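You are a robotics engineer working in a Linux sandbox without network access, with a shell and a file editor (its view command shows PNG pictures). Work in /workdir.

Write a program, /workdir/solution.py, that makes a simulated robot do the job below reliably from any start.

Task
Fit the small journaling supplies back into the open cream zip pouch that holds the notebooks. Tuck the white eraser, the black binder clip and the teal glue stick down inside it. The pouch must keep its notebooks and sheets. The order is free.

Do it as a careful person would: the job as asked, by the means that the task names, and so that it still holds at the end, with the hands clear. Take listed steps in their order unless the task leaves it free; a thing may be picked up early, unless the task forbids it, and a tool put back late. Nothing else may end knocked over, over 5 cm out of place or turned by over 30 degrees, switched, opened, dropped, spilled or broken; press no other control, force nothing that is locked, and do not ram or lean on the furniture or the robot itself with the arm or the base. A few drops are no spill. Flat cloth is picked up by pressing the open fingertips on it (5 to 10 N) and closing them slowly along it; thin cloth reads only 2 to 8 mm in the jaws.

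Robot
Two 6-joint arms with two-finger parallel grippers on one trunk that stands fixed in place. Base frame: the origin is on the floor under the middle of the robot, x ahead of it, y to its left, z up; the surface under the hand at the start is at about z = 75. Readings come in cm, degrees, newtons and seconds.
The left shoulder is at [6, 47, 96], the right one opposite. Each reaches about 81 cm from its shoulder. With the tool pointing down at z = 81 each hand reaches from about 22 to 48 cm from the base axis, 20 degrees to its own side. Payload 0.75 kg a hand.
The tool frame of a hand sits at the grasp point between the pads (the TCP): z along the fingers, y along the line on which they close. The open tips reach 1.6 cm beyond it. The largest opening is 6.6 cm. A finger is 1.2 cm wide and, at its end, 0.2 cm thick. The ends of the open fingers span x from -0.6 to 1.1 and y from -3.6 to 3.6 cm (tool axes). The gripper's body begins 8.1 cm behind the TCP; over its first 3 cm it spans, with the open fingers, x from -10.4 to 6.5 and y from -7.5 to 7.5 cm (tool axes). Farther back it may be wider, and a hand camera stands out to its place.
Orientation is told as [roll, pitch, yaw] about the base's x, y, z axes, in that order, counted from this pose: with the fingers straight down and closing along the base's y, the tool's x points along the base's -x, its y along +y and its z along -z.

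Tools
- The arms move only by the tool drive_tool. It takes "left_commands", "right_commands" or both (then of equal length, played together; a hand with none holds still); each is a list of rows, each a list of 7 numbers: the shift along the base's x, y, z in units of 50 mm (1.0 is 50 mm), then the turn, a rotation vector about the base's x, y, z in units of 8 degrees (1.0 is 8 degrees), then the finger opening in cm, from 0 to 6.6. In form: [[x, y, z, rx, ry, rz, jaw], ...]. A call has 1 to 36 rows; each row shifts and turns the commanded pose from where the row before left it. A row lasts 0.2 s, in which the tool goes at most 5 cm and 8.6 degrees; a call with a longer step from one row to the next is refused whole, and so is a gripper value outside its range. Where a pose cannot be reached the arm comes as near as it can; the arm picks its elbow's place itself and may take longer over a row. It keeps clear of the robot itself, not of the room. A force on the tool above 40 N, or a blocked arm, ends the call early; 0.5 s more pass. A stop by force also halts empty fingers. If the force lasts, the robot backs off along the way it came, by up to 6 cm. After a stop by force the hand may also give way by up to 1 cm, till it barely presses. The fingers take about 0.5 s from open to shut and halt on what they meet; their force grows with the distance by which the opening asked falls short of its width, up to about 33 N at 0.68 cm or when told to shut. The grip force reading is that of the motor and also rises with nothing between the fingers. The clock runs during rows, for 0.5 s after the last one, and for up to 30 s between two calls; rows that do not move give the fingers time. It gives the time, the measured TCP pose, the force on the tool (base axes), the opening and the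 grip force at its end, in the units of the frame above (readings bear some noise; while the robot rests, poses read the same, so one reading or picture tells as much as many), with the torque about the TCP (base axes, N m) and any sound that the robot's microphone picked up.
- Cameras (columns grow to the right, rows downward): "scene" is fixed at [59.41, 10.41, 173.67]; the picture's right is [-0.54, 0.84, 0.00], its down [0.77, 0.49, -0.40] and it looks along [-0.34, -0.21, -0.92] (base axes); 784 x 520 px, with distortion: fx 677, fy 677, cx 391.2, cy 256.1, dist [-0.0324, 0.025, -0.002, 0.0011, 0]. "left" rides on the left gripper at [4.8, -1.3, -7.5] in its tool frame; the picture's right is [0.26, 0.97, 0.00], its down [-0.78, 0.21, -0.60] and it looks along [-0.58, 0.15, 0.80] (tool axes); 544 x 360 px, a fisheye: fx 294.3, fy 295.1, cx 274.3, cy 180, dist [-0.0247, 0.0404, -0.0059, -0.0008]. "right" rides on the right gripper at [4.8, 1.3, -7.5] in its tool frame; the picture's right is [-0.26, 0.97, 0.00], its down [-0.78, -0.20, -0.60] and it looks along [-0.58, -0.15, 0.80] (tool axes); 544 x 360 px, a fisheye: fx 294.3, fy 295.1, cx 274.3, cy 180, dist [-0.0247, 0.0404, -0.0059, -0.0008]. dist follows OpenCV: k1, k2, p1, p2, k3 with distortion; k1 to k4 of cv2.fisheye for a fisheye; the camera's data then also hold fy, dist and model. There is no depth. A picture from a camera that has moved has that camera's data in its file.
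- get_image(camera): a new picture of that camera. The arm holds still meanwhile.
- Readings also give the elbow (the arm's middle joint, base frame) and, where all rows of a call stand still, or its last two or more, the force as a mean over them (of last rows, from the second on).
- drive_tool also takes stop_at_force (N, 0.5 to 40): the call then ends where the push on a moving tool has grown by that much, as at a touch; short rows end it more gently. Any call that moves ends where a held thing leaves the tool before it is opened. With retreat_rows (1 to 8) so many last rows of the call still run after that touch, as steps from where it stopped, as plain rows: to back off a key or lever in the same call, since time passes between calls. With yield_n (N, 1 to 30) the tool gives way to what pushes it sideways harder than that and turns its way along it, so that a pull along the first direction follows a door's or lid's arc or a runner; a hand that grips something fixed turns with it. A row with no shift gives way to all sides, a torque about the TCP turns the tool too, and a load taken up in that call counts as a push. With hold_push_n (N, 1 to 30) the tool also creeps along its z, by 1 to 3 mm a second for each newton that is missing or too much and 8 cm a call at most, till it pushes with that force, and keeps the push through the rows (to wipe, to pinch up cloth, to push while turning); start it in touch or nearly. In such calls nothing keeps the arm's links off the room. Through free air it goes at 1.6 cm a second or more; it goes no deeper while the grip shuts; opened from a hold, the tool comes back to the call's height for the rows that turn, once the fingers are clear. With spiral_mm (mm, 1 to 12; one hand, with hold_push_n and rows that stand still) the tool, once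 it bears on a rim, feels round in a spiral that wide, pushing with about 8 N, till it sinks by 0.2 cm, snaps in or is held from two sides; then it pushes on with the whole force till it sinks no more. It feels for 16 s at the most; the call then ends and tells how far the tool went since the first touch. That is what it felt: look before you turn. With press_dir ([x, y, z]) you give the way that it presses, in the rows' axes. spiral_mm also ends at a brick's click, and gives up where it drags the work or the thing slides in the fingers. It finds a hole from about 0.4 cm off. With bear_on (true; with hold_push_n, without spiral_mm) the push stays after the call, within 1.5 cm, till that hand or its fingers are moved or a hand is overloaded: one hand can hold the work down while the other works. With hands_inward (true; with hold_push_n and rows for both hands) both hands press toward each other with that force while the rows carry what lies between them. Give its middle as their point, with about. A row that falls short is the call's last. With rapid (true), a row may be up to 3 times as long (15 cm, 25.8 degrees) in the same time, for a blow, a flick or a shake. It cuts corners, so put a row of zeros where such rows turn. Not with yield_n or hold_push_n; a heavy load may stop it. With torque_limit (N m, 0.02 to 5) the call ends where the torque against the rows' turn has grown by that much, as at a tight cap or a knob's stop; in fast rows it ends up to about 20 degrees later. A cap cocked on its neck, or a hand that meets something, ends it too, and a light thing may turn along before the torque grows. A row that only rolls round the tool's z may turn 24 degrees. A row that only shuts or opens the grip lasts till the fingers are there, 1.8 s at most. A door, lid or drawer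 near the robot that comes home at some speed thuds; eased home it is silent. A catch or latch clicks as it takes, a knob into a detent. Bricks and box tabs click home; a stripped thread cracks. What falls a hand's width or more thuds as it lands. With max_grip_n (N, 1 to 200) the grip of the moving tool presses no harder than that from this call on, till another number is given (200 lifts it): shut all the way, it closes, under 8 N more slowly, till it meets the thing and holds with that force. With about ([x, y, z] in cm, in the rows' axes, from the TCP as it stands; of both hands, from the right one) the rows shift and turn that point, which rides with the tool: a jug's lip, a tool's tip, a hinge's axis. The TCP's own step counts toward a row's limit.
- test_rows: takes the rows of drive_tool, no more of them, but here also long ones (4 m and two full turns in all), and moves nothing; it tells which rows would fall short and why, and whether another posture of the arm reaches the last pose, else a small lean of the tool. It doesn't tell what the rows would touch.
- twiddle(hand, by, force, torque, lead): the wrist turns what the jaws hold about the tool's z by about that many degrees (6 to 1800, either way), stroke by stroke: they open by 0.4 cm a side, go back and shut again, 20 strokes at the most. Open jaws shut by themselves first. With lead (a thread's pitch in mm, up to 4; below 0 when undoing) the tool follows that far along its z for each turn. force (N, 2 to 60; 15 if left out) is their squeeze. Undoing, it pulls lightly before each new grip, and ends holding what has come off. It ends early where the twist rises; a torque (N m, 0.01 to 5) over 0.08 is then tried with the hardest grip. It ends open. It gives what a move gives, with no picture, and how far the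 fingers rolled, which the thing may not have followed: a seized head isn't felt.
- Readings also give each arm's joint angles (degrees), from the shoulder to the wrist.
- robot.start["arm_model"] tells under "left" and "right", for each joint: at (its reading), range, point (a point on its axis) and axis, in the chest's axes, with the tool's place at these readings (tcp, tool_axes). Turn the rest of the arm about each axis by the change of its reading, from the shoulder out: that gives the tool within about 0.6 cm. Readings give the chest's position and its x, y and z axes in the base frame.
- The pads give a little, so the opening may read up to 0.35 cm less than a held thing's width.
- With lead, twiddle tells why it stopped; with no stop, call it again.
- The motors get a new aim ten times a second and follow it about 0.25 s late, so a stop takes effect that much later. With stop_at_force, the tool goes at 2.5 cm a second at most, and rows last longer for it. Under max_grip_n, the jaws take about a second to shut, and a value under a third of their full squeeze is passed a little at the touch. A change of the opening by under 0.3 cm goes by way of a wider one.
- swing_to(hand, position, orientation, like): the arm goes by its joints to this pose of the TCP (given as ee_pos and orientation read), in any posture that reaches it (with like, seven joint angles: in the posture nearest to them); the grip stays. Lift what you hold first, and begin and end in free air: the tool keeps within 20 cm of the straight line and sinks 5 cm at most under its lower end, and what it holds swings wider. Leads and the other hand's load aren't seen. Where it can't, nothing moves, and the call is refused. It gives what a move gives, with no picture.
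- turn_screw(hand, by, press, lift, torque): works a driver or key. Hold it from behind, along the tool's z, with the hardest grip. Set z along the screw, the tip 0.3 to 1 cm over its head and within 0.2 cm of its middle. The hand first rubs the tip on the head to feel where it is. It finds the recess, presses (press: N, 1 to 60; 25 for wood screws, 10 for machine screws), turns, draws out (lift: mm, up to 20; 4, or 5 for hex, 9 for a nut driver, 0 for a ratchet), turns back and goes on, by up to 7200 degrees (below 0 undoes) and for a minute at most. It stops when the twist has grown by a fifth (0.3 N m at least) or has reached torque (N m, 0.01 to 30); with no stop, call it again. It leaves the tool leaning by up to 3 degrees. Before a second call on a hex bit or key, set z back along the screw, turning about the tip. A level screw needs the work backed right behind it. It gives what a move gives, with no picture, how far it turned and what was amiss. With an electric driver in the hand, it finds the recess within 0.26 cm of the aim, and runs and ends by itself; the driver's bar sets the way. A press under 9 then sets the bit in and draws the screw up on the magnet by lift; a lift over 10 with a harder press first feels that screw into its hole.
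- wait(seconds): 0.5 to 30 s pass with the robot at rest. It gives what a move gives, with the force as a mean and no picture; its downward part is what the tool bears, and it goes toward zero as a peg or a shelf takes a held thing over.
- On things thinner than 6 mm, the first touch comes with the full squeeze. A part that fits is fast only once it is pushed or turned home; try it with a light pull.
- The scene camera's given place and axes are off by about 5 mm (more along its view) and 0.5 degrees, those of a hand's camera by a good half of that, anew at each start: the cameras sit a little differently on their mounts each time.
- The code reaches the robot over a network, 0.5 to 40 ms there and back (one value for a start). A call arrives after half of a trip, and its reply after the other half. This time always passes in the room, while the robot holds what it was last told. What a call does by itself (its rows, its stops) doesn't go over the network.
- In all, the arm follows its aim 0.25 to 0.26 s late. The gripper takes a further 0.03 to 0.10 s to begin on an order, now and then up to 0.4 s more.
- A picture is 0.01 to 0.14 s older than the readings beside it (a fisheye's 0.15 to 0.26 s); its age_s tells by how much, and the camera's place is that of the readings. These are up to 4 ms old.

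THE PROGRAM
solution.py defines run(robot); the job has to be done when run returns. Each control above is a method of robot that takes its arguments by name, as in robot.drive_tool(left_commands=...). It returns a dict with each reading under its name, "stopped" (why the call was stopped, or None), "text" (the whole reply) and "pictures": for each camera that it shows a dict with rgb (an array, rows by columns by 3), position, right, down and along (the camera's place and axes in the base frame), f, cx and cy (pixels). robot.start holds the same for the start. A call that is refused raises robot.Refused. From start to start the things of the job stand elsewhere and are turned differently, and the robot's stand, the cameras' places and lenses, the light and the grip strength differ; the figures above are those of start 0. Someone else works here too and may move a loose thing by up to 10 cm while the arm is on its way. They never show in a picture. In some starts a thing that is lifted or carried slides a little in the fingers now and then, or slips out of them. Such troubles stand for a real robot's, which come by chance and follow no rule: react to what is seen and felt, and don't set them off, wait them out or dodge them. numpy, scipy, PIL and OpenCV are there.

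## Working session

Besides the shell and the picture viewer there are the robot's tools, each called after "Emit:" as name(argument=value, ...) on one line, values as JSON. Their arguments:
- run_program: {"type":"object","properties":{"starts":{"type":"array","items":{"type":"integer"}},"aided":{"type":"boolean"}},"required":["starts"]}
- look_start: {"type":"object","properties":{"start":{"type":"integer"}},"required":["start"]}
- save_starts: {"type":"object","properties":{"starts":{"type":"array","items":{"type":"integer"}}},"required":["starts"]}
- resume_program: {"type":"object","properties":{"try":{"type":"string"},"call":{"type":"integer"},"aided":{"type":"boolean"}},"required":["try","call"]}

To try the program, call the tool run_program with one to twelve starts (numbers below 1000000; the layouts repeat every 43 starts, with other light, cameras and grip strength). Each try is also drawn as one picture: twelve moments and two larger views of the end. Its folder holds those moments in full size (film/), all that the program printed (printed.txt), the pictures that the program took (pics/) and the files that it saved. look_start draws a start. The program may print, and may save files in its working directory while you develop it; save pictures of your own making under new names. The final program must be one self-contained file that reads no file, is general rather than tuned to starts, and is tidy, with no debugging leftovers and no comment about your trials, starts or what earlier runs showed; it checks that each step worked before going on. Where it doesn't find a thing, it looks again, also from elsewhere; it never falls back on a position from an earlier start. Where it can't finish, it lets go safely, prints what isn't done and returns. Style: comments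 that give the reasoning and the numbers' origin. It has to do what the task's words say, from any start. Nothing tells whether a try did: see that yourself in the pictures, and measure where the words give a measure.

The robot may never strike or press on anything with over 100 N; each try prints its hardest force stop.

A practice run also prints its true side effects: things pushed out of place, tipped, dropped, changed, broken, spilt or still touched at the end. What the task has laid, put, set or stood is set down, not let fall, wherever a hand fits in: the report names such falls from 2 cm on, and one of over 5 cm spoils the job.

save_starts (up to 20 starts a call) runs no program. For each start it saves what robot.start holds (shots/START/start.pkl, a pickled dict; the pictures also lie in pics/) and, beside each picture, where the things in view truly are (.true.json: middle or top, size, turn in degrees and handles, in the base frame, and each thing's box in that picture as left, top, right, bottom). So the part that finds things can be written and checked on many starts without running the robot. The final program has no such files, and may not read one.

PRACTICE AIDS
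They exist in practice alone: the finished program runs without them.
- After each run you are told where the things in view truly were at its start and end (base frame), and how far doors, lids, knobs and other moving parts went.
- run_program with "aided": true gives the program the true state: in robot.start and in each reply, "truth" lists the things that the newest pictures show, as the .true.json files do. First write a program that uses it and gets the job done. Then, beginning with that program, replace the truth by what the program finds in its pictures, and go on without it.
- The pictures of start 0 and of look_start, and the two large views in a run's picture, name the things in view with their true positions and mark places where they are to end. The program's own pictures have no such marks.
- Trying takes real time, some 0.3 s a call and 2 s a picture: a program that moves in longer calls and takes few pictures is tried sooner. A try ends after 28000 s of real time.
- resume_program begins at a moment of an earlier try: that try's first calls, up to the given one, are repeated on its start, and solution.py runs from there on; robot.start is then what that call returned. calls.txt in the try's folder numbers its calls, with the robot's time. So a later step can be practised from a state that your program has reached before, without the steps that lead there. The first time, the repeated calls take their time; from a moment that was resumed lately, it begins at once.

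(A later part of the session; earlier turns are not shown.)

```bash
cd /workdir; for s in 7 9 25 3 14; do echo == $s; cat runs/014_start$s/log.txt | sed 's/\[//g; s/\]//g; s/ca -\?0.[0-3],-\?0.[0-3],80.[5-8] t 87.[7-9] |//; s/  */ /g'; done
```

```text
== 7
A
take eraser right gap 2.1 15.7
eraser right 35 50 48. 40. 62. -29. 33. -141. -65.0 91 89.4, 95.9
off -1.1 6.5
(-5.5, 0.2, 86.9) 0.1 0. 0.1 Fz -1.9 er -5.4,0.2,90.1 t91 86.8, 93.3 | 
(-8.4, 0.2, 86.7) 0. -0.2 -0. Fz -3.0 er -8.4,0.1,89.7 t91 86.4, 93.0 | 
(-8.4, 0.2, 83) -0.1 -0.1 -0.1 Fz 5.5 er -8.7,0.1,85.8 t91 82.6, 89.1 | ca -0.0,0.2,80.4 t 87.6 |
(-8.1, -2.4, 82.5) 0.1 0.1 0.4 Fz -5.5 er -8.2,-2.2,85.8 t91 82.5, 89.1 | 
(-8.1, -2.4, 81) -0.1 -0.2 -0. Fz 4.5 er -8.4,-2.5,83.8 t91 80.5, 87.0 | ca -0.2,-0.4,80.5 t 87.9 |
END er -7.9,-2.1,84.4 t89 81.2, 87.7 | 38.8
take glue stick left gap 2.07 53.9
glue stick left 55 50 37. 43. 48. 28. 45. 142. 148.0 6 91.3, 101.3
off 0.2 8.8
(-5.5, 0.2, 87) 0.2 -0. 0.1 Fz -3.4 gl -5.3,0.2,91.9 t6 86.9, 96.9 | er -7.9,-2.0,84.4 t89 81.1, 87.7 | 
(-5.5, 0.2, 86.6) 0.1 0.1 0.1 Fz -0.9 gl -5.5,0.3,91.5 t6 86.5, 96.5 | er -7.9,-2.0,84.4 t89 81.1, 87.7 | 
(-8.7, 0.2, 86.5) -0.2 -0.2 0.3 Fz -1.7 gl -9.1,-0.0,91.6 t6 86.6, 96.6 | er -7.9,-1.9,84.4 t89 81.1, 87.6 | 
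(-8.7, 0.2, 85) -0.1 0. -0.2 Fz 6.7 gl -8.9,0.2,89.6 t6 84.6, 94.6 | er -7.8,-1.7,83.9 t90 80.7, 87.1 | ca -0.1,-0.2,80.4 t 87.7 |
(-8.7, 0.2, 82.5) 0. 0.1 0.6 Fz 8.2 gl -8.8,0.3,87.9 t6 82.9, 92.9 | er -7.6,-1.8,83.4 t90 80.3, 86.5 | ca -0.2,-0.2,80.3 t 87.7 |
(-8.6, 2.1, 82.3) -0.1 -0.2 0.4 Fz -1.8 gl -8.9,1.8,87.5 t5 82.5, 92.5 | er -7.7,-0.6,83.3 t90 80.1, 86.5 | ca -0.2,0.3,80.2 t 87.4 |
(-8.6, 2.1, 80.3) -0. 0.3 -0.5 Fz 6.9 gl -8.9,2.5,84.6 t5 79.6, 89.6 | er -7.7,-0.0,81.7 t90 78.5, 85.0 | ca -0.3,0.4,79.6 t 87.5 |
(-8.6, 1.0, 80) 0.1 -0.1 -0.1 Fz 4.9 gl -8.7,0.9,84.7 t6 79.7, 89.7 | er -7.6,-1.2,81.5 t90 78.3, 84.6 | ca -0.2,-0.1,79.5 t 87.4 |
(-8.6, 1.0, 78.7) -0.1 0. 0.1 Fz 7.8 gl -9.0,1.0,83.7 t6 78.7, 88.7 | er -7.6,-1.1,80.9 t90 77.8, 84.0 | ca -0.2,-0.1,79.2 t 87.4 |
END gl -14.1,5.7,76.3 t90 74.8, 77.7 | er -7.7,-0.6,81.1 t90 77.9, 84.4 | ca -0.1,-0.1,79.9 t 87.4 | 78.2
take binder clip right gap 3.08 93.6
binder clip right 35 50 48. 40. 62. -30. 34. -141. 117.0 90 91.0, 96.5
off -0.7 5.0
(-5.5, 0.2, 86.9) 0. 0.3 0. Fz -0.5 gl -14.1,5.7,76.3 t90 74.8, 77.7 | er -7.7,-0.6,81.1 t90 77.9, 84.4 | bi -5.5,0.5,89.5 t90 86.8, 92.3 | ca -0.1,-0.1,79.9 t 87.4 |
(-8.1, 0.2, 86.7) -0.1 0.1 0.1 Fz -4.1 gl -14.1,5.7,76.3 t90 74.8, 77.7 | er -7.7,-0.6,81.1 t90 77.9, 84.4 | bi -8.3,0.3,89.5 t91 86.7, 92.2 | ca -0.1,-0.1,79.9 t 87.4 |
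(-7.9, -1.4, 86.2) 0.1 -0.1 0.1 Fz -3.9 gl -14.1,5.7,76.3 t90 74.8, 77.7 | er -7.7,-0.6,81.1 t90 77.9, 84.4 | bi -8.0,-1.5,88.9 t90 86.2, 91.7 | ca -0.1,-0.1,79.9 t 87.4 |
(-7.9, -1.4, 84) -0.2 -0.1 -0.3 Fz 5.6 gl -14.1,5.7,76.3 t90 74.8, 77.7 | er -7.7,-0.5,80.4 t90 77.1, 83.7 | bi -8.3,-1.5,86.3 t90 83.5, 89.0 | ca -0.1,-0.0,79.9 t 87.4 |
(-7.9, -1.4, 82.5) 0. 0.3 0.4 Fz 5.1 gl -14.1,5.7,76.3 t90 74.8, 77.7 | er -7.6,-0.3,79.5 t90 76.2, 82.8 | bi -8.1,-1.1,85.4 t90 82.7, 88.2 | ca -0.1,-0.0,80.0 t 87.4 |
(-7.9, -1.4, 81.5) 0.1 0.2 1.1 Fz 9.3 gl -14.1,5.7,76.3 t90 74.8, 77.7 | er -7.7,-0.4,79.2 t90 75.9, 82.4 | bi -8.0,-1.1,85.1 t91 82.3, 87.8 | ca -0.1,-0.0,80.1 t 87.4 |
blocked
END gl -14.1,5.7,76.3 t90 74.8, 77.7 | er -7.7,-0.5,79.1 t90 75.8, 82.3 | bi -8.0,-1.5,85.0 t85 82.3, 87.8 | ca -0.1,-0.0,80.1 t 87.5 | 114.8
== 9
B
moved
take eraser left gap 2.08 23.4
eraser left 60 50 38. 33. 75. 43. 34. 123. -62.0 87 89.1, 95.4
off -1.6 6.8
(-5.5, 0.2, 86.9) 0.3 -0.2 0.3 Fz 0.4 er -5.2,-0.1,90.4 t88 87.2, 93.5 | 
(-8.4, 0.2, 86.7) -0.2 0.1 0. Fz -4.7 er -8.8,0.3,89.8 t88 86.7, 92.9 | 
(-8.4, 0.2, 83) -0.3 0.1 -0. Fz 6.0 er -8.9,0.1,86.2 t88 83.1, 89.3 | ca -0.1,-0.0,80.4 t 87.7 |
(-8.1, 2.4, 82.5) 0.1 -0.1 0.2 Fz -7.7 er -8.3,2.1,86.0 t88 82.8, 89.1 | ca -0.1,0.5,80.7 t 87.9 |
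(-8.1, 2.4, 81) -0.1 0. -0. Fz 5.3 er -8.5,2.2,84.2 t89 81.1, 87.4 | ca -0.2,0.5,80.6 t 87.8 |
END er -7.7,1.0,78.2 t90 75.1, 81.3 | 46.9
take glue stick left gap 1.95 53.4
glue stick left 60 50 39. 34. 65. 35. 40. 133. 166.0 7 90.1, 100.2
off 1.0 9.5
(-5.5, 0.2, 87) 0.2 -0. 0.3 Fz -2.5 gl -5.4,0.1,92.2 t6 87.2, 97.2 | er -7.7,1.0,78.2 t90 75.1, 81.3 | 
(-5.5, 0.2, 86.6) 0.1 0. -0.2 Fz 9.7 gl -5.5,0.2,91.3 t6 86.3, 96.3 | er -7.7,1.0,78.2 t90 75.1, 81.3 | 
(-8.7, 0.2, 86.5) -0. 0.1 0.2 Fz -2.5 gl -8.8,0.3,91.6 t7 86.6, 96.6 | er -7.7,1.1,78.2 t90 75.1, 81.3 | 
(-8.7, 0.2, 85) -0.2 0.1 -0. Fz 5.3 gl -8.9,0.2,90.0 t7 85.0, 95.0 | er -7.8,1.1,78.2 t90 75.1, 81.3 | 
(-8.7, 0.2, 82.5) -0.1 -0. -0. Fz 6.7 gl -9.0,0.0,87.5 t6 82.5, 92.5 | er -7.8,1.1,78.2 t90 75.1, 81.3 | 
(-8.6, -2.1, 82.3) 0.1 -0. 0.1 Fz 1.1 gl -8.7,-2.2,87.4 t6 82.4, 92.4 | er -7.8,0.9,78.2 t90 75.1, 81.4 | 
(-8.6, -2.1, 80.3) -0.2 0. 0.2 Fz 5.9 gl -9.0,-2.3,85.5 t6 80.5, 90.5 | er -7.5,1.3,78.4 t89 75.1, 81.6 | ca -0.2,-0.6,80.5 t 88.0 |
(-8.6, -1.0, 80) -0.1 -0.2 0.2 Fz -4.9 gl -9.0,-1.4,85.2 t6 80.2, 90.2 | er -7.3,2.2,78.3 t90 75.1, 81.5 | ca -0.2,-0.1,80.4 t 87.7 |
(-8.6, -1.0, 78.7) -0.1 0. 0.1 Fz 7.5 gl -8.9,-1.3,83.8 t6 78.9, 88.8 | er -6.9,2.8,77.8 t89 75.0, 80.5 | ca -0.2,-0.1,80.2 t 87.7 |
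END gl -8.3,-0.2,85.1 t6 80.2, 90.1 | er -7.1,2.5,77.9 t90 75.0, 80.8 | 77.7
take binder clip right gap 3.1 92.2
binder clip right 35 50 52. 33. 74. -38. 31. -129. 120.0 90 90.7, 96.3
off -1.4 4.9
(-5.5, 0.2, 86.9) 0.2 0.1 0.3 Fz 1.0 gl -8.3,-0.2,85.1 t6 80.2, 90.1 | bi -5.3,0.4,89.9 t91 87.2, 92.7 | 
(-8.1, 0.2, 86.7) -0. -0.2 -0.1 Fz -5.1 gl -8.8,-0.6,85.0 t6 80.0, 89.9 | bi -8.1,0.0,89.4 t91 86.6, 92.2 | 
(-7.9, 1.4, 86.2) -0. 0.2 0.2 Fz 0.9 gl -8.5,-0.1,85.1 t7 80.1, 90.1 | bi -7.9,1.7,89.1 t91 86.3, 91.9 | 
(-7.9, 1.4, 84) 0.1 -0.3 0. Fz 7.2 gl -8.6,-1.4,83.3 t11 78.3, 88.3 | bi -7.7,1.2,86.8 t91 84.0, 89.6 | ca -0.2,-0.4,80.1 t 87.7 |
(-7.9, 1.4, 82.5) 0. 0.3 0.6 Fz 6.0 gl -8.5,-1.2,82.4 t16 77.4, 87.5 | bi -7.8,1.8,85.9 t92 83.1, 88.7 | ca -0.3,-0.4,80.0 t 87.7 |
(-7.9, 1.4, 81.5) -0.2 -0.4 -1. Fz 4.8 bi -8.0,1.0,83.4 t90 80.6, 86.1 | ca -0.9,-7.9,77.7 t 81.3 |
END bi -7.8,1.6,75.8 t0 75.0, 76.7 | ca -0.9,-7.9,77.7 t 81.3 | 114.2
== 25
B2
moved
take eraser left gap 2.08 24.4
relayed
take eraser left gap 2.1 42.5
eraser left 55 50 32. 33. 74. 42. 35. 122. -155.0 90 89.3, 95.7
off -1.5 6.8
(-5.5, 0.2, 86.9) 0.2 0. 0.1 Fz -8.5 er -5.4,0.2,90.1 t90 86.9, 93.3 | 
(-8.4, 0.2, 86.7) -0.1 -0. 0.1 Fz -3.3 er -8.5,0.2,89.9 t90 86.7, 93.1 | 
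(-8.4, 0.2, 83) -0.3 0.2 -0.4 Fz 4.9 er -8.7,0.4,85.6 t90 82.4, 88.9 | 
(-8.3, 1.2, 83) 0.2 -0. 0.2 Fz -0.7 er -8.0,2.5,86.1 t74 82.9, 89.3 | ca -0.1,0.9,80.5 t 87.9 |
(-8.3, 1.2, 81.3) -0.2 0.1 0. Fz 7.4 er -8.4,2.5,84.3 t74 81.1, 87.5 | ca -0.2,0.9,80.2 t 87.7 |
END er -8.2,2.1,85.7 t72 82.5, 88.9 | ca -0.1,0.8,80.5 t 87.8 | 63.6
take glue stick left gap 2.11 70.4
glue stick left 55 50 32. 35. 61. 35. 42. 132. 134.0 0 75.0, 84.7
off 34.4 25.7
(-5.5, 0.2, 87) -26.9 14.7 -12.2 Fz 2.2 er -8.2,2.1,85.7 t72 82.5, 88.9 | ca -0.1,0.8,80.5 t 87.8 |
(-5.5, 0.2, 86.6) -30.9 18.9 -6.6 Fz 1.5 er -8.2,2.1,85.7 t72 82.5, 88.9 | ca -0.1,0.8,80.5 t 87.8 |
(-8.7, 0.2, 86.5) -28. 17.8 -15.2 Fz -1.5 er -8.2,2.1,85.7 t72 82.5, 88.9 | ca -0.1,0.8,80.5 t 87.8 |
(-8.7, 0.2, 85) -28.2 17.7 -8.9 Fz 2.4 er -8.2,2.1,85.7 t72 82.5, 88.9 | ca -0.1,0.8,80.5 t 87.8 |
(-8.7, 0.2, 82.5) -27.4 17.5 -13.5 Fz -2.4 er -8.2,2.1,85.7 t72 82.5, 88.9 | ca -0.1,0.8,80.5 t 87.8 |
(-8.6, -2.1, 82.3) -28.2 19.2 -5.8 Fz 0.9 ca -0.1,0.8,80.5 t 87.8 |
(-8.6, -2.1, 80.3) -27.9 18.5 -12.6 Fz -0.8 ca -0.1,0.8,80.5 t 87.8 |
(-8.6, -1.0, 80) -27.7 17.6 -7.9 Fz 0.9 er -8.2,2.1,85.7 t72 82.5, 88.9 | ca -0.1,0.8,80.5 t 87.8 |
(-8.6, -1.0, 78.7) -27.4 18.1 -13.2 Fz -4.6 er -8.2,2.1,85.7 t72 82.5, 88.9 | ca -0.1,0.8,80.5 t 87.8 |
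END ca -0.1,0.8,80.5 t 87.8 | 198.0
take binder clip left gap 3.1 209.4
binder clip left 55 50 32. 34. 73. 43. 36. 122. 28.0 90 90.3, 95.7
off -1.2 5.9
(-5.5, 0.2, 86.9) 0.2 -0. 0.2 Fz -0.2 er -8.2,2.1,85.6 t74 82.4, 88.9 | bi -5.2,0.1,89.7 t90 87.0, 92.4 | ca -0.1,0.8,80.5 t 87.8 |
(-8.1, 0.2, 86.7) 0.1 0.2 0.4 Fz -3.9 er -8.2,2.2,85.6 t73 82.4, 88.9 | bi -8.0,0.4,89.8 t90 87.1, 92.4 | ca -0.1,0.9,80.5 t 87.8 |
(-7.9, 1.4, 86.2) -0. -0.1 -0.3 Fz 5.9 er -8.0,2.5,85.4 t84 82.2, 88.5 | bi -8.1,1.4,88.5 t90 85.8, 91.2 | ca -0.1,0.9,80.4 t 87.7 |
(-7.9, 1.4, 84) 0.1 -0.4 1.8 Fz 14.3 bi -7.9,1.0,88.5 t92 85.8, 91.2 | ca 0.0,0.4,80.7 t 87.8 |
blocked
END bi -12.7,7.8,75.8 t0 75.0, 76.7 | 230.1
== 3
C
take eraser right gap 2.09 14.7
eraser right 85 50 32. 32. 77. 51. 44. 105. 93.0 90 89.5, 95.7
off -1.3 6.4
(-4, -1.4, 87.3) 0. -0. 0.1 Fz 0.9 er -4.0,-1.5,90.5 t90 87.4, 93.6 | ye 0.6,-0.0,80.8 t90 75.1, 86.5 | gr 0.1,-1.5,80.2 t91 75.1, 85.4 | wh 0.6,1.6,80.3 t90 75.1, 85.5 |
(-4, -1.4, 85.8) 0.2 0. 0.2 Fz 0.1 er -3.7,-1.5,89.0 t90 85.9, 92.2 | ye 0.6,-0.0,80.8 t90 75.1, 86.5 | gr 0.1,-1.5,80.2 t91 75.1, 85.4 | wh 0.6,1.6,80.3 t90 75.1, 85.5 |
(-4, 0.4, 85.8) 0.2 0.2 0.2 Fz 2.1 er -3.8,0.5,89.0 t90 85.9, 92.1 | ye 0.6,0.6,80.8 t96 75.1, 86.5 | gr 0.1,-1.0,80.3 t96 75.1, 85.5 | wh 0.5,2.1,80.3 t94 75.1, 85.5 |
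(-4, 0.4, 84.5) 0.2 0.2 1.4 Fz 13.5 er -3.8,0.6,89.0 t92 85.9, 92.1 | ca 0.0,0.4,80.8 t 87.9 | ye 0.7,0.7,80.8 t97 75.1, 86.5 | gr 0.1,-0.9,80.3 t97 75.1, 85.5 | wh 0.5,2.2,80.3 t95 75.1, 85.5 |
blocked
== 14
D
take eraser right gap 2.11 15.4
eraser right 85 50 32. 32. 77. 51. 44. 105. -153.0 0 75.0, 76.2
off -1.1 23.6
(-4, 1.55, 87.3) -7.2 -4.1 -5.1 Fz -2.6 ye 0.6,-0.0,80.8 t90 75.1, 86.5 | gr 0.1,-1.5,80.2 t91 75.1, 85.4 | wh 0.6,1.7,80.3 t90 75.1, 85.5 |
(-4, 1.55, 85.8) -15.2 -6.7 -12.8 Fz -3.3 ye 0.6,-0.0,80.8 t90 75.1, 86.5 | gr 0.1,-1.5,80.2 t91 75.1, 85.4 | wh 0.6,1.7,80.3 t90 75.1, 85.5 |
(-4, 0.1, 85.8) -15.7 -5.7 -9.7 Fz -3.4 ye 0.6,-0.0,80.8 t90 75.1, 86.5 | gr 0.1,-1.5,80.2 t91 75.1, 85.4 | wh 0.6,1.7,80.3 t90 75.1, 85.5 |
(-4, 0.1, 84.5) -15.8 -6.5 -6. Fz -1.6 ye 0.6,-0.0,80.8 t90 75.1, 86.5 | gr 0.1,-1.5,80.2 t91 75.1, 85.4 | wh 0.6,1.7,80.3 t90 75.1, 85.5 |
(-4, 0.1, 83) -14.5 -5.6 -10.5 Fz -2.6 ye 0.6,-0.0,80.8 t90 75.1, 86.5 | gr 0.1,-1.5,80.2 t91 75.1, 85.4 |
(-4, 0.1, 81.5) -14.7 -6.1 -7.6 Fz -4.2 ye 0.6,-0.0,80.8 t90 75.1, 86.5 | gr 0.1,-1.5,80.2 t91 75.1, 85.4 | wh 0.6,1.7,80.3 t90 75.1, 85.5 |
(-4, 0.1, 80.3) -14.1 -5.8 -7.5 Fz -4.1 ye 0.6,-0.0,80.8 t90 75.1, 86.5 | gr 0.1,-1.5,80.2 t91 75.1, 85.4 |
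END ye 0.6,-0.0,80.8 t90 75.1, 86.5 | gr 0.1,-1.5,80.2 t91 75.1, 85.4 | wh 0.6,1.7,80.3 t90 75.1, 85.5 | 81.9
```

```bash
cd /workdir && ls -la . parts dev runs view && cat parts/10_geometry.py parts/20_arm.py
```

```text
.:
total 56
drwxr-xr-x  9 agent agent  4096 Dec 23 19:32 .
drwxr-xr-x 22 root  root   4096 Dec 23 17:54 ..
drwxr-xr-x  2 agent agent  4096 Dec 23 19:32 dev
drwxr-xr-x  2 agent agent  4096 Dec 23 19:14 parts
drwxr-xr-x  2 agent agent  4096 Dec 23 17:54 pics
drwxr-xr-x 25 agent agent  4096 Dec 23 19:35 runs
drwxr-xr-x 62 agent agent  4096 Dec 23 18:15 shots
-rw-r--r--  1 agent agent 18882 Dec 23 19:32 solution.py
drwxr-xr-x  3 agent agent  4096 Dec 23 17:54 start0
drwxr-xr-x  2 agent agent  4096 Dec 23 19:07 view

dev:
total 140
drwxr-xr-x 2 agent agent  4096 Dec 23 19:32 .
drwxr-xr-x 9 agent agent  4096 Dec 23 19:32 ..
-rw-r--r-- 1 agent agent   584 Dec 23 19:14 aid.py
-rw-r--r-- 1 agent agent  6062 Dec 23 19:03 base.py
-rw-r--r-- 1 agent agent  2378 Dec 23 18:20 cam.py
-rw-r--r-- 1 agent agent  5547 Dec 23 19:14 exp1.py
-rw-r--r-- 1 agent agent  1256 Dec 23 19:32 exp2.py
-rw-r--r-- 1 agent agent  5815 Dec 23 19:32 exp_head.py
-rw-r--r-- 1 agent agent  2303 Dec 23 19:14 fake.py
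-rw-r--r-- 1 agent agent   546 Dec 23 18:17 inner.py
-rw-r--r-- 1 agent agent   638 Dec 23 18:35 lag.py
-rw-r--r-- 1 agent agent  1475 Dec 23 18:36 lag2.py
-rw-r--r-- 1 agent agent  1530 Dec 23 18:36 lag3.py
-rw-r--r-- 1 agent agent    93 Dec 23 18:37 last.sh
-rw-r--r-- 1 agent agent   759 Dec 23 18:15 mont.py
-rw-r--r-- 1 agent agent   888 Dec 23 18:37 pics.py
-rw-r--r-- 1 agent agent  2835 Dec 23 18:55 rim3d.py
-rw-r--r-- 1 agent agent 50289 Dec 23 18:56 rimobs.pkl
-rw-r--r-- 1 agent agent   927 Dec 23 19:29 sc.py
-rw-r--r-- 1 agent agent   705 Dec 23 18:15 truths.py

parts:
total 24
drwxr-xr-x 2 agent agent 4096 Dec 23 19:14 .
drwxr-xr-x 9 agent agent 4096 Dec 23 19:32 ..
-rw-r--r-- 1 agent agent 2769 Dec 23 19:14 10_geometry.py
-rw-r--r-- 1 agent agent 8458 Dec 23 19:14 20_arm.py

runs:
total 100
drwxr-xr-x 25 agent agent 4096 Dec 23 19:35 .
drwxr-xr-x  9 agent agent 4096 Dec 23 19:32 ..
drwxr-xr-x  3 agent agent 4096 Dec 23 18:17 004_start20
drwxr-xr-x  4 agent agent 4096 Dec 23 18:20 005_start35
drwxr-xr-x  4 agent agent 4096 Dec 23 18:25 006_start35
drwxr-xr-x  4 agent agent 4096 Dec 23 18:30 007_start35
drwxr-xr-x  4 agent agent 4096 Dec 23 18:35 008_start2
drwxr-xr-x  4 agent agent 4096 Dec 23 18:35 008_start45
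drwxr-xr-x  4 agent agent 4096 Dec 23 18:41 009_start35
drwxr-xr-x  4 agent agent 4096 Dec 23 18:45 010_start0
drwxr-xr-x  4 agent agent 4096 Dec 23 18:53 011_start35
drwxr-xr-x  4 agent agent 4096 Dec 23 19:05 012_start22
drwxr-xr-x  4 agent agent 4096 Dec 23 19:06 012_start31
drwxr-xr-x  4 agent agent 4096 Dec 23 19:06 012_start42
drwxr-xr-x  4 agent agent 4096 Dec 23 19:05 012_start7
drwxr-xr-x  4 agent agent 4096 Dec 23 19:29 013_start12
drwxr-xr-x  4 agent agent 4096 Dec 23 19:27 013_start25
drwxr-xr-x  4 agent agent 4096 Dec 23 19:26 013_start3
drwxr-xr-x  4 agent agent 4096 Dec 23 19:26 013_start7
drwxr-xr-x  4 agent agent 4096 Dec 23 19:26 013_start9
drwxr-xr-x  4 agent agent 4096 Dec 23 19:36 014_start14
drwxr-xr-x  4 agent agent 4096 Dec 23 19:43 014_start25
drwxr-xr-x  4 agent agent 4096 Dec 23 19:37 014_start3
drwxr-xr-x  4 agent agent 4096 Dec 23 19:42 014_start7
drwxr-xr-x  4 agent agent 4096 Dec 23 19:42 014_start9

view:
total 7348
drwxr-xr-x 2 agent agent    4096 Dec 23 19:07 .
drwxr-xr-x 9 agent agent    4096 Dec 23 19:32 ..
-rw-r--r-- 1 agent agent 1772839 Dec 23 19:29 m.png
-rw-r--r-- 1 agent agent 2095675 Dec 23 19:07 m1.png
-rw-r--r-- 1 agent agent 2696810 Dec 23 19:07 m2.png
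-rw-r--r-- 1 agent agent  942888 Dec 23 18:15 z.png
import cv2
import numpy as np
from scipy.ndimage import map_coordinates
from scipy.optimize import least_squares
from scipy.spatial.transform import Rotation

# ---------------------------------------------------------------- geometry (cm, degrees)

AHEAD, LEFT, UP = np.eye(3)
FINGERS_DOWN = np.diag([-1.0, 1.0, -1.0])    # the tool's axes at orientation [0, 0, 0]
TABLE = 75.0


def turn(vector):
    """Rotation matrix of a rotation vector in degrees."""
    return cv2.Rodrigues(np.radians(np.asarray(vector, float)))[0]


def turn_between(old, new):
    return Rotation.from_matrix(new @ old.T).as_rotvec(degrees=True)


def level(heading):
    return turn(UP * heading) @ AHEAD


def bearing(vector):
    return np.degrees(np.arctan2(vector[1], vector[0]))


def wrap(angle):
    return (angle + 180) % 360 - 180


def at_height(point, z):
    return np.array([point[0], point[1], z])


def hand_axes(heading, tilt=0, camera_up=False):
    """Fingers leaning by tilt from straight down toward the heading, closing level.

    The hand's camera is then on the underside; half a roll brings it to the top."""
    return turn(UP * heading) @ turn(-LEFT * tilt) @ FINGERS_DOWN @ turn(UP * 180 * camera_up)


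class Pose:
    """Where a rigid thing is: its origin and its axes (columns) in the base frame."""

    def __init__(self, origin, axes):
        self.origin, self.axes = np.asarray(origin, float), axes

    @classmethod
    def upright(cls, origin, heading):
        return cls(origin, turn(UP * heading))

    @property
    def heading(self):
        return bearing(self.axes[:, 0])

    def place(self, points):
        return np.asarray(points, float) @ self.axes.T + self.origin

    def local(self, points):
        return (np.asarray(points, float) - self.origin) @ self.axes

    def inverse(self):
        return Pose(self.local(np.zeros(3)), self.axes.T)

    def shifted(self, shift):
        return Pose(self.origin + shift, self.axes)

    def __matmul__(self, other):
        return Pose(self.place(other.origin), self.axes @ other.axes)


def grid_points(xs, ys, zs):
    return np.array([(x, y, z) for x in xs for y in ys for z in zs], float)


class Block:
    """An upright box that the hand has to keep clear of."""

    def __init__(self, pose, low, high):
        self.pose, self.low, self.high = pose, np.array(low, float), np.array(high, float)

    def distance(self, points):
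        local = self.pose.local(points)
        outside = np.maximum(self.low - local, local - self.high)
        return (np.linalg.norm(np.maximum(outside, 0), axis=-1) + np.minimum(outside.max(-1), 0)).min()


# The plate that carries the two arms, as the scene camera shows it.
PLATFORM = Block(Pose.upright([0, 0, 0], 0), [-25, -62, 0], [17, 62, 83.3])


# ---------------------------------------------------------------- the arms

OPEN = 6.6
# The hand's body in tool axes is a cross: the finger rail, a big bracket toward -x, the camera
# toward +x, and the wrist behind them. Extents from the robot's data sheet and the scene picture.
HAND_BODY = np.vstack([
    grid_points([-3.5, 0, 3], np.linspace(-7.5, 7.5, 9), [-8.1, -11]),
    grid_points([-10.4, -8, -6], [-2.6, 0, 2.6], [-8.6, -12]),
    grid_points([4, 6.4], [-2.4, 0, 2.4], [-7.2, -9]),
    grid_points([-3.5, 0, 3.5], [-3.5, 0, 3.5], [-15, -20])])


def finger_points(gap):
    """Outline of the two fingers, which thicken from 0.2 cm at the tip to 4 cm at the rail."""
    return np.array([(x, side * y, 1.6 - 9.7 * t) for t in np.linspace(0, 1, 8) for side in (-1, 1)
                     for y in (gap / 2, gap / 2 + 0.2 + 4 * t) for x in (-0.6 - t, 1.1 + t)])


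class Arm:
    """One arm: closed-form kinematics, and moves that make up for its soft, sticking joints."""

    JOINTS = [0, 1, 3, 4, 5, 6]    # of the seven readings, the third is no real joint
    # Folded over the robot's own plate: out of the scene camera's view and of the other arm's way.
    PARKED = np.array([100.0, -32, 118, 0, 94, 0])

    def __init__(self, robot, name):
        self.robot, self.name = robot, name
        self.side = 1 if name == "left" else -1
        model = robot.start["arm_model"][name]
        _, shoulder, _, elbow, _, wrist, _ = np.array(model["point"])
        self.shoulder = shoulder + robot.start["chest position"]
        self.upper, self.fore = np.linalg.norm(elbow - shoulder), np.linalg.norm(wrist - elbow)
        self.hand = np.linalg.norm(model["tcp"] - wrist)
        outward = level(-self.side * model["at"][0])
        self.crank = bearing([(elbow - shoulder)[2], (elbow - shoulder) @ outward]) - model["at"][1]
        self.limits = np.array(model["range"])[self.JOINTS].T
        self.jaw = OPEN
        self.read(robot.start)
        self.commanded, self.lead = self.pose, np.zeros(6)

    def forward(self, q):
        base = turn(-UP * self.side * q[0])
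        fore = base @ turn(LEFT * (q[1] + q[2]))
        axes = fore @ turn(-UP * self.side * q[3]) @ turn(LEFT * q[4]) @ turn(-UP * self.side * q[5])
        upper = base @ turn(LEFT * (q[1] + self.crank))
        return Pose(self.shoulder + self.upper * upper[:, 2] + self.fore * fore[:, 2] + self.hand * axes[:, 2], axes)

    def inverse(self, pose):
        """Joint angles with the elbow up and the wrist bent forward; an arm too short stretches."""
        wrist = pose.origin - self.hand * pose.axes[:, 2] - self.shoulder
        cosine = (wrist @ wrist - self.upper ** 2 - self.fore ** 2) / (2 * self.upper * self.fore)
        bend = np.arccos(np.clip(cosine, -1, 1))
        upper = (bearing([wrist[2], np.hypot(*wrist[:2])])
                 - bearing([self.upper + self.fore * np.cos(bend), self.fore * np.sin(bend)]))
        fore = upper + np.degrees(bend)
        rest = (turn(UP * bearing(wrist)) @ turn(LEFT * fore)).T @ pose.axes
        return np.array([-self.side * bearing(wrist), upper - self.crank, fore - upper + self.crank,
                         -self.side * bearing(rest[:, 2]), np.degrees(np.arccos(np.clip(rest[2, 2], -1, 1))),
                         -self.side * bearing([-rest[2, 0], rest[2, 1]])])

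    def ease(self, pose):
        """Degrees left before a joint limit, a straight elbow or a straight wrist; below 0 out of reach."""
        q = self.inverse(pose)
        return min((q - self.limits[0]).min() - 3, (self.limits[1] - q).min() - 3, q[2] - self.crank - 12, q[4] - 10)

    def read(self, reply):
        self.reply = reply
        axes = Rotation.from_euler("xyz", reply[self.name + "_orientation"], degrees=True).as_matrix()
        self.pose = Pose(reply[self.name + "_ee_pos"], axes @ FINGERS_DOWN)
        self.q = self.inverse(self.pose)
        self.gap = reply[self.name + "_finger_gap"]

    def play(self, pose):
        """How far each joint trails its command while it moves: friction, more with a long lever."""
        lever = (np.hypot(*(pose.origin - self.shoulder)[:2]) - 50) / 20
        return np.array([0.19, 1.15 + 0.3 * lever, 0.58 + 0.1 * lever, 0.2, 0.28, 0.24])

    def rows_to(self, pose):
        """Rows of drive_tool (5 cm, 8 degrees a unit) that take the command on to this pose."""
        shift, spin = pose.origin - self.commanded.origin, turn_between(self.commanded.axes, pose.axes)
        count = int(max(1, np.ceil(np.linalg.norm(shift) / 4.9), np.ceil(np.linalg.norm(spin) / 8.4)))
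        self.commanded = pose
        return [[*map(float, shift / 5 / count), *map(float, spin / 8 / count), float(self.jaw)]] * count

    def drive(self, rows, **options):
        for first in range(0, len(rows), 36):
            self.read(self.robot.drive_tool(**{self.name + "_commands": rows[first:first + 36]}, **options))
            if self.reply["stopped"]:    # a stop resets the command to where the tool is
                self.commanded, self.lead = self.pose, np.zeros(6)
                return False
        return True

    def follow(self, path):
        """Go through these joint angles, each joint commanded ahead by its play. False if stopped."""
        model = self.forward(self.q + self.lead)
        # What the command holds beyond the play is the sag under gravity: keep it.
        sag, twist = self.commanded.origin - model.origin, model.axes.T @ self.commanded.axes
        start, last, lead, run, rows = self.q, self.q, self.lead, np.zeros(6), []
        for q in [*path, path[-1]]:
            step, last = q - last, q
            run = np.where(run * step >= 0, run + step, step)
            lead = np.where(np.abs(run) > 0.05, np.sign(run) * self.play(self.forward(q)), lead)
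            ahead = self.forward(q + lead)
            rows += self.rows_to(Pose(ahead.origin + sag, ahead.axes @ twist))
        if not self.drive(rows):
            return False
        play = self.play(self.pose)
        self.lead = np.where(np.abs(self.q - start) > 0.25, np.sign(lead) * play,
                             np.clip(lead + last - self.q, -play, play))
        return True

    def line(self, *goals, step=3.0):
        """Straight lines through the goals, step cm in each row of 0.2 s."""
        path, here = [], self.pose
        for goal in goals:
            shift, spin = goal.origin - here.origin, turn_between(here.axes, goal.axes)
            count = int(max(1, np.ceil(np.linalg.norm(shift) / step), np.ceil(np.linalg.norm(spin) / 7)))
            path += [self.inverse(Pose(here.origin + shift * k / count, turn(spin * k / count) @ here.axes))
                     for k in range(1, count + 1)]
            here = goal
        return self.follow(path)

    def miss(self, goal):
        return np.linalg.norm(self.pose.origin - goal.origin)

    def settle(self, goal, within=0.2, tries=3, step=3.0):
        """A line in free air, repeated till the reading agrees."""
        for _ in range(tries):
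            if not self.line(goal, step=step) or self.miss(goal) < within:
                break

    def joint_path(self, goal):
        """Even steps in joint space, each short enough for one row."""
        probe = [self.forward(q) for q in np.linspace(self.q, goal, 13)]
        rows = np.cumsum([0] + [max(np.linalg.norm(b.origin - a.origin) / 4.2,
                                    np.linalg.norm(turn_between(a.axes, b.axes)) / 7.6, 1e-3)
                                for a, b in zip(probe, probe[1:])])
        shares = np.interp(np.linspace(0, rows[-1], int(rows[-1]) + 2)[1:], rows, np.linspace(0, 1, 13))
        return [self.q + (goal - self.q) * share for share in shares]

    def swing(self, goal, floor):
        """Through joint space to these angles, the way arched so that the hand stays above floor."""
        outline = np.vstack([HAND_BODY, finger_points(self.jaw)])
        path = self.joint_path(goal)
        for index, q in enumerate(path[:-1]):
            pose = self.forward(q)
            lack = floor - pose.place(outline)[:, 2].min()
            if lack > 0:    # raise it by the shoulder joint alone, which cannot run into a limit of the wrist
                path[index] = q - np.array([0, np.degrees(lack / np.hypot(*(pose.origin - self.shoulder)[:2])), 0, 0, 0, 0])
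        return self.follow(path)

    def set_jaws(self, opening):
        self.jaw = opening
        return self.drive(self.rows_to(self.commanded))
```

```bash
cd /workdir && cat dev/aid.py dev/exp_head.py dev/exp2.py
```

```text
def truth(r,name):
    for t in r.get('truth',[]):
        if t['name']==name: return t
def true_pouch(P):
    k=np.array(P['corners']); return Pose.upright(at_height(P['centre'],0),bearing(k[0]-k[1]+k[3]-k[2]))
def brief(r,PF,names=('glue stick','eraser','binder clip','canvas zip pouch')):
    out=''
    for n in names:
        t=truth(r,n)
        if t:
            q=PF.local(t['centre'])
            if abs(q[0])>15 or abs(q[1])>8: continue
            out+=f" {n[:2]} {q[0]:.1f},{q[1]:.1f},{q[2]:.1f} t{t.get('tilt','')} {t.get('top_z',t.get('foot_top_z'))} |"
    return out
G,ER,CL='glue stick','eraser','binder clip'
import builtins
LOG=open('log.txt','w')
def print(*a): builtins.print(*a,file=LOG,flush=True)
def run(robot):
    arms=[Arm(robot,'left'),Arm(robot,'right')]
    for a in arms: a.swing(a.PARKED,100)
    known={}
    def look(c):
        r=robot.get_image(camera=c)
        for t in r['truth']: known[t['name']]=t
        return r
    for t in robot.start['truth']: known[t['name']]=t
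    look('scene'); PF=true_pouch(known['canvas zip pouch'])
    def pose_of(n):
        t=known[n]; return Pose.upright(at_height(t['centre'],75),t['yaw']+(90 if n==CL else 0))
    def blocks(n):
        B=[PLATFORM,Block(PF,[-11.5,-3.8,75],[11,3.8,88])]
        for m,h in ((G,(1.3,1.3,9.7)),(ER,(3.1,1.1,1.2)),(CL,(2.7,1.6,1.7))):
            if m!=n and abs(PF.local(known[m]['centre'])[1])+max(0,abs(PF.local(known[m]['centre'])[0])-11)>3.5: B.append(Block(pose_of(m),[-h[0],-h[1],0],h))
        return B
    def clear(p,B):
        pts=p.place(np.vstack([HAND_BODY,finger_points(6)])); return min(b.distance(pts) for b in B)
    def insert_axes(a,n):
        best=None
        for hd in range(20,80,5):
            for tilt in (45,50,55,60):
                R=hand_axes(PF.heading-a.side*hd,tilt,True); back=level(PF.heading-a.side*hd)*(0 if n==G else -1.7)
                e=min(a.ease(Pose(PF.place([u,v,z])+back,R)) for u,v,z in ((-5.5,0,99),(-5.5,0,92),(-8.4,0,87)))
                c=-min(e,12)*3+abs(hd-50)*.3+abs(tilt-50)
                if e>0 and (best is None or c<best[0]): best=(c,hd,tilt,R)
        return best
    def grasps(n,P,tilted,A):
        out=[]; B=blocks(n)
        for a in A:
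            if n==G:
                ia=insert_axes(a,n); tilt=ia[2] if tilted else 40
                C=[(Pose(P.origin+UP*9.0+level(h)*.4,hand_axes(h,tilt,True)),h) for h in range(-180,180,10)]
            elif tilted: C=[(Pose(P.origin-level(h)*(3.05 if n==ER else 2.65)+UP*2.0,hand_axes(h,40)),h) for h in ([P.heading,P.heading+180] if n==ER else [P.heading])]
            else: C=[(Pose(P.origin-level(P.heading)*(0 if n==ER else 1.8)+UP*1.75,hand_axes(h,t)),h) for h in (P.heading,P.heading+180) for t in (0,15)]
            for p,h in C:
                e=min(a.ease(p),a.ease(p.shifted(UP*9)),a.ease(Pose(at_height(p.origin,97),p.axes))+8); c=min(clear(p,B),clear(p.shifted(UP*5),B))
                if e>0 and c>.5: out.append((min(e,25)+5*min(c,2.5)-(.05*abs(wrap(h-bearing(p.origin-a.shoulder)))),a,p))
        return sorted(out,key=lambda t:-t[0])
    def up(a,z=97):
        g=Pose(at_height(a.pose.origin,z),a.pose.axes)
        while a.ease(g)<-8: g=g.shifted(-UP)
        a.line(g)
    def go(a,p,floor=91):
        for b in arms:
            if b is not a and np.abs(b.q-b.PARKED).max()>5: b.swing(b.PARKED,92)
        a.swing(a.inverse(p),floor)
    def take(n,a,p):
        P=pose_of(n); a.jaw=6.2; go(a,Pose(at_height(p.origin,96),p.axes)); a.line(p.shifted(UP*5)); look(a.name); a.line(p.shifted(UP*2))
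        look(a.name); a.settle(p,tries=2,within=.3); look(a.name)
        if np.linalg.norm(pose_of(n).origin-P.origin)>1: print('moved'); up(a); return False
        a.set_jaws(0); print('take',n,a.name,'gap',a.gap,a.reply['time_s']); look(a.name)
        if a.gap<1: a.set_jaws(6.2); up(a); return False
        return True
    def fetch(n,A=None):
        A=A or [a for a in arms if insert_axes(a,n)]
        for k in range(5):
            look('scene'); g=grasps(n,pose_of(n),True,A)
            if g:
                _,a,p=g[0]
                if take(n,a,p): up(a); return a
                continue
            g=grasps(n,pose_of(n),False,arms); _,a,p=g[0]; rel=pose_of(n).inverse()@p; opts=[]
            for x in (30,36,42):
                for y in range(-24,25,8):
                    for h in range(-90,91,30):
                        S=Pose.upright([x,y,75],h); q=S@rel; gg=grasps(n,S,True,A)
                        if gg and min(a.ease(q),a.ease(q.shifted(UP*10)))>5 and clear(q,blocks(n))>2: opts.append((gg[0][0]-.1*np.linalg.norm(S.origin-p.origin),q))
            q=max(opts,key=lambda t:t[0])[1]
            if take(n,a,p):
                up(a,95); go(a,Pose(at_height(q.origin,95),q.axes)); a.line(q.shifted(UP*2)); a.line(q,step=1); a.set_jaws(6); up(a); print('relayed')
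    class Held:
        def __init__(s,n,a,hd=None,tilt=None):
            s.n,s.a=n,a; _,h0,t0,_=insert_axes(a,n); hd=hd or h0; tilt=tilt or t0; s.L={G:9.7,ER:6.2,CL:5.3}[n]
            s.R=hand_axes(PF.heading-a.side*hd,tilt,True); s.h=level(PF.heading-a.side*hd)
            p=Pose(PF.place([-5.5,0.2,100 if n==G else 96])-s.h*(0 if n==G else 1.7),s.R); go(a,p,92); a.settle(p,tries=1)
            t=truth(look(a.name),n) or truth(look('scene'),n)
            print(n,a.name,hd,tilt,a.q.round(),t['yaw'],t['tilt'],t['foot_top_z']); s.measure(t); print('off',(s.off@s.h).round(1),s.off[2].round(1))
        def measure(s,t): s.off=s.a.pose.origin-at_height(t['centre'],t['centre'][2]-s.L/2)
        def put(s,u,v,z,tries=1,step=.5,fix=False):
            a=s.a; g=Pose(PF.place([u,v,z])+s.off,s.R); a.settle(g,tries=tries,step=step,within=.15); r=look(a.name)
            print((u,v,round(z,1)),PF.local(PF.origin+a.pose.origin-g.origin).round(1),'Fz',a.reply[a.name+'_contact_force'][2],brief(r,PF,s.names))
            if fix and truth(r,s.n): s.measure(truth(r,s.n))
            return a.pose.origin[2]-g.origin[2]
        names=(G,ER,CL,'canvas zip pouch')
        def down(s,u,v,*zs):
            for z in zs:
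                if s.put(u,v,z)>1.0: look('scene'); print('blocked'); return False
            look('scene'); return True
        def release(s):
            a=s.a; a.set_jaws(a.gap+.8); a.line(a.pose.shifted(-2*s.R[:,2]+UP),a.pose.shifted(-3*s.R[:,2]+5*UP),step=1); look('scene'); print('END',brief(look(a.name),PF,s.names),a.reply['time_s'])
    mode={(39.2,2.4):'A',(24.8,11.2):'B',(46.7,18.6):'B2',(32.2,-20.8):'C',(36.3,-0.7):'D'}[tuple(known[ER]['centre'][:2])]; print(mode)
    if mode in 'CD':
        H=Held(ER,fetch(ER,arms[1:]),85,50); H.names=(ER,'canvas zip pouch','yellow notebook','grey notebook','white memo book')
        v0,v1=(-1.4,.4) if mode=='C' else (1.55,.1)
        H.put(-4,v0,87.3,2,1.5,True); H.put(-4,v0,85.8,2); H.put(-4,v1,85.8); ok=H.down(-4,v1,84.5,83,81.5,80.3)
        if ok: H.release()
        return
    a=fetch(ER); H=Held(ER,a); s=a.side
    H.put(-5.5,.2,86.9,2,1.5,True); H.put(-8.4,.2,86.7); H.down(-8.4,.2,83)
    if mode=='B2': H.R=turn(PF.axes[:,0]*s*20)@H.R; H.put(-8.3,s*1.2,83); H.down(-8.3,s*1.2,81.3)
    else: H.put(-8.1,s*2.4,82.5); H.down(-8.1,s*2.4,81)
    H.release()
    H=Held(G,fetch(G)); H.put(-5.5,.2,87,2,1.5,True); H.put(-5.5,.2,86.6); H.put(-8.7,.2,86.5); 
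    if not H.down(-8.7,.2,85,82.5): return
    H.put(-8.6,-s*2.1,82.3)
    if not H.down(-8.6,-s*2.1,80.3): H.put(-8.6,-s*2.9,82.3); H.down(-8.6,-s*2.9,80.3)
    H.put(-8.6,-s*1.0,80); H.down(-8.6,-s*1.0,78.7); H.release()
    a=fetch(CL); H=Held(CL,a)
    H.put(-5.5,.2,86.9,2,1.5,True); H.put(-8.1,.2,86.7); H.put(-7.9,s*1.4,86.2); H.down(-7.9,s*1.4,84,82.5,81.5); H.release()
```

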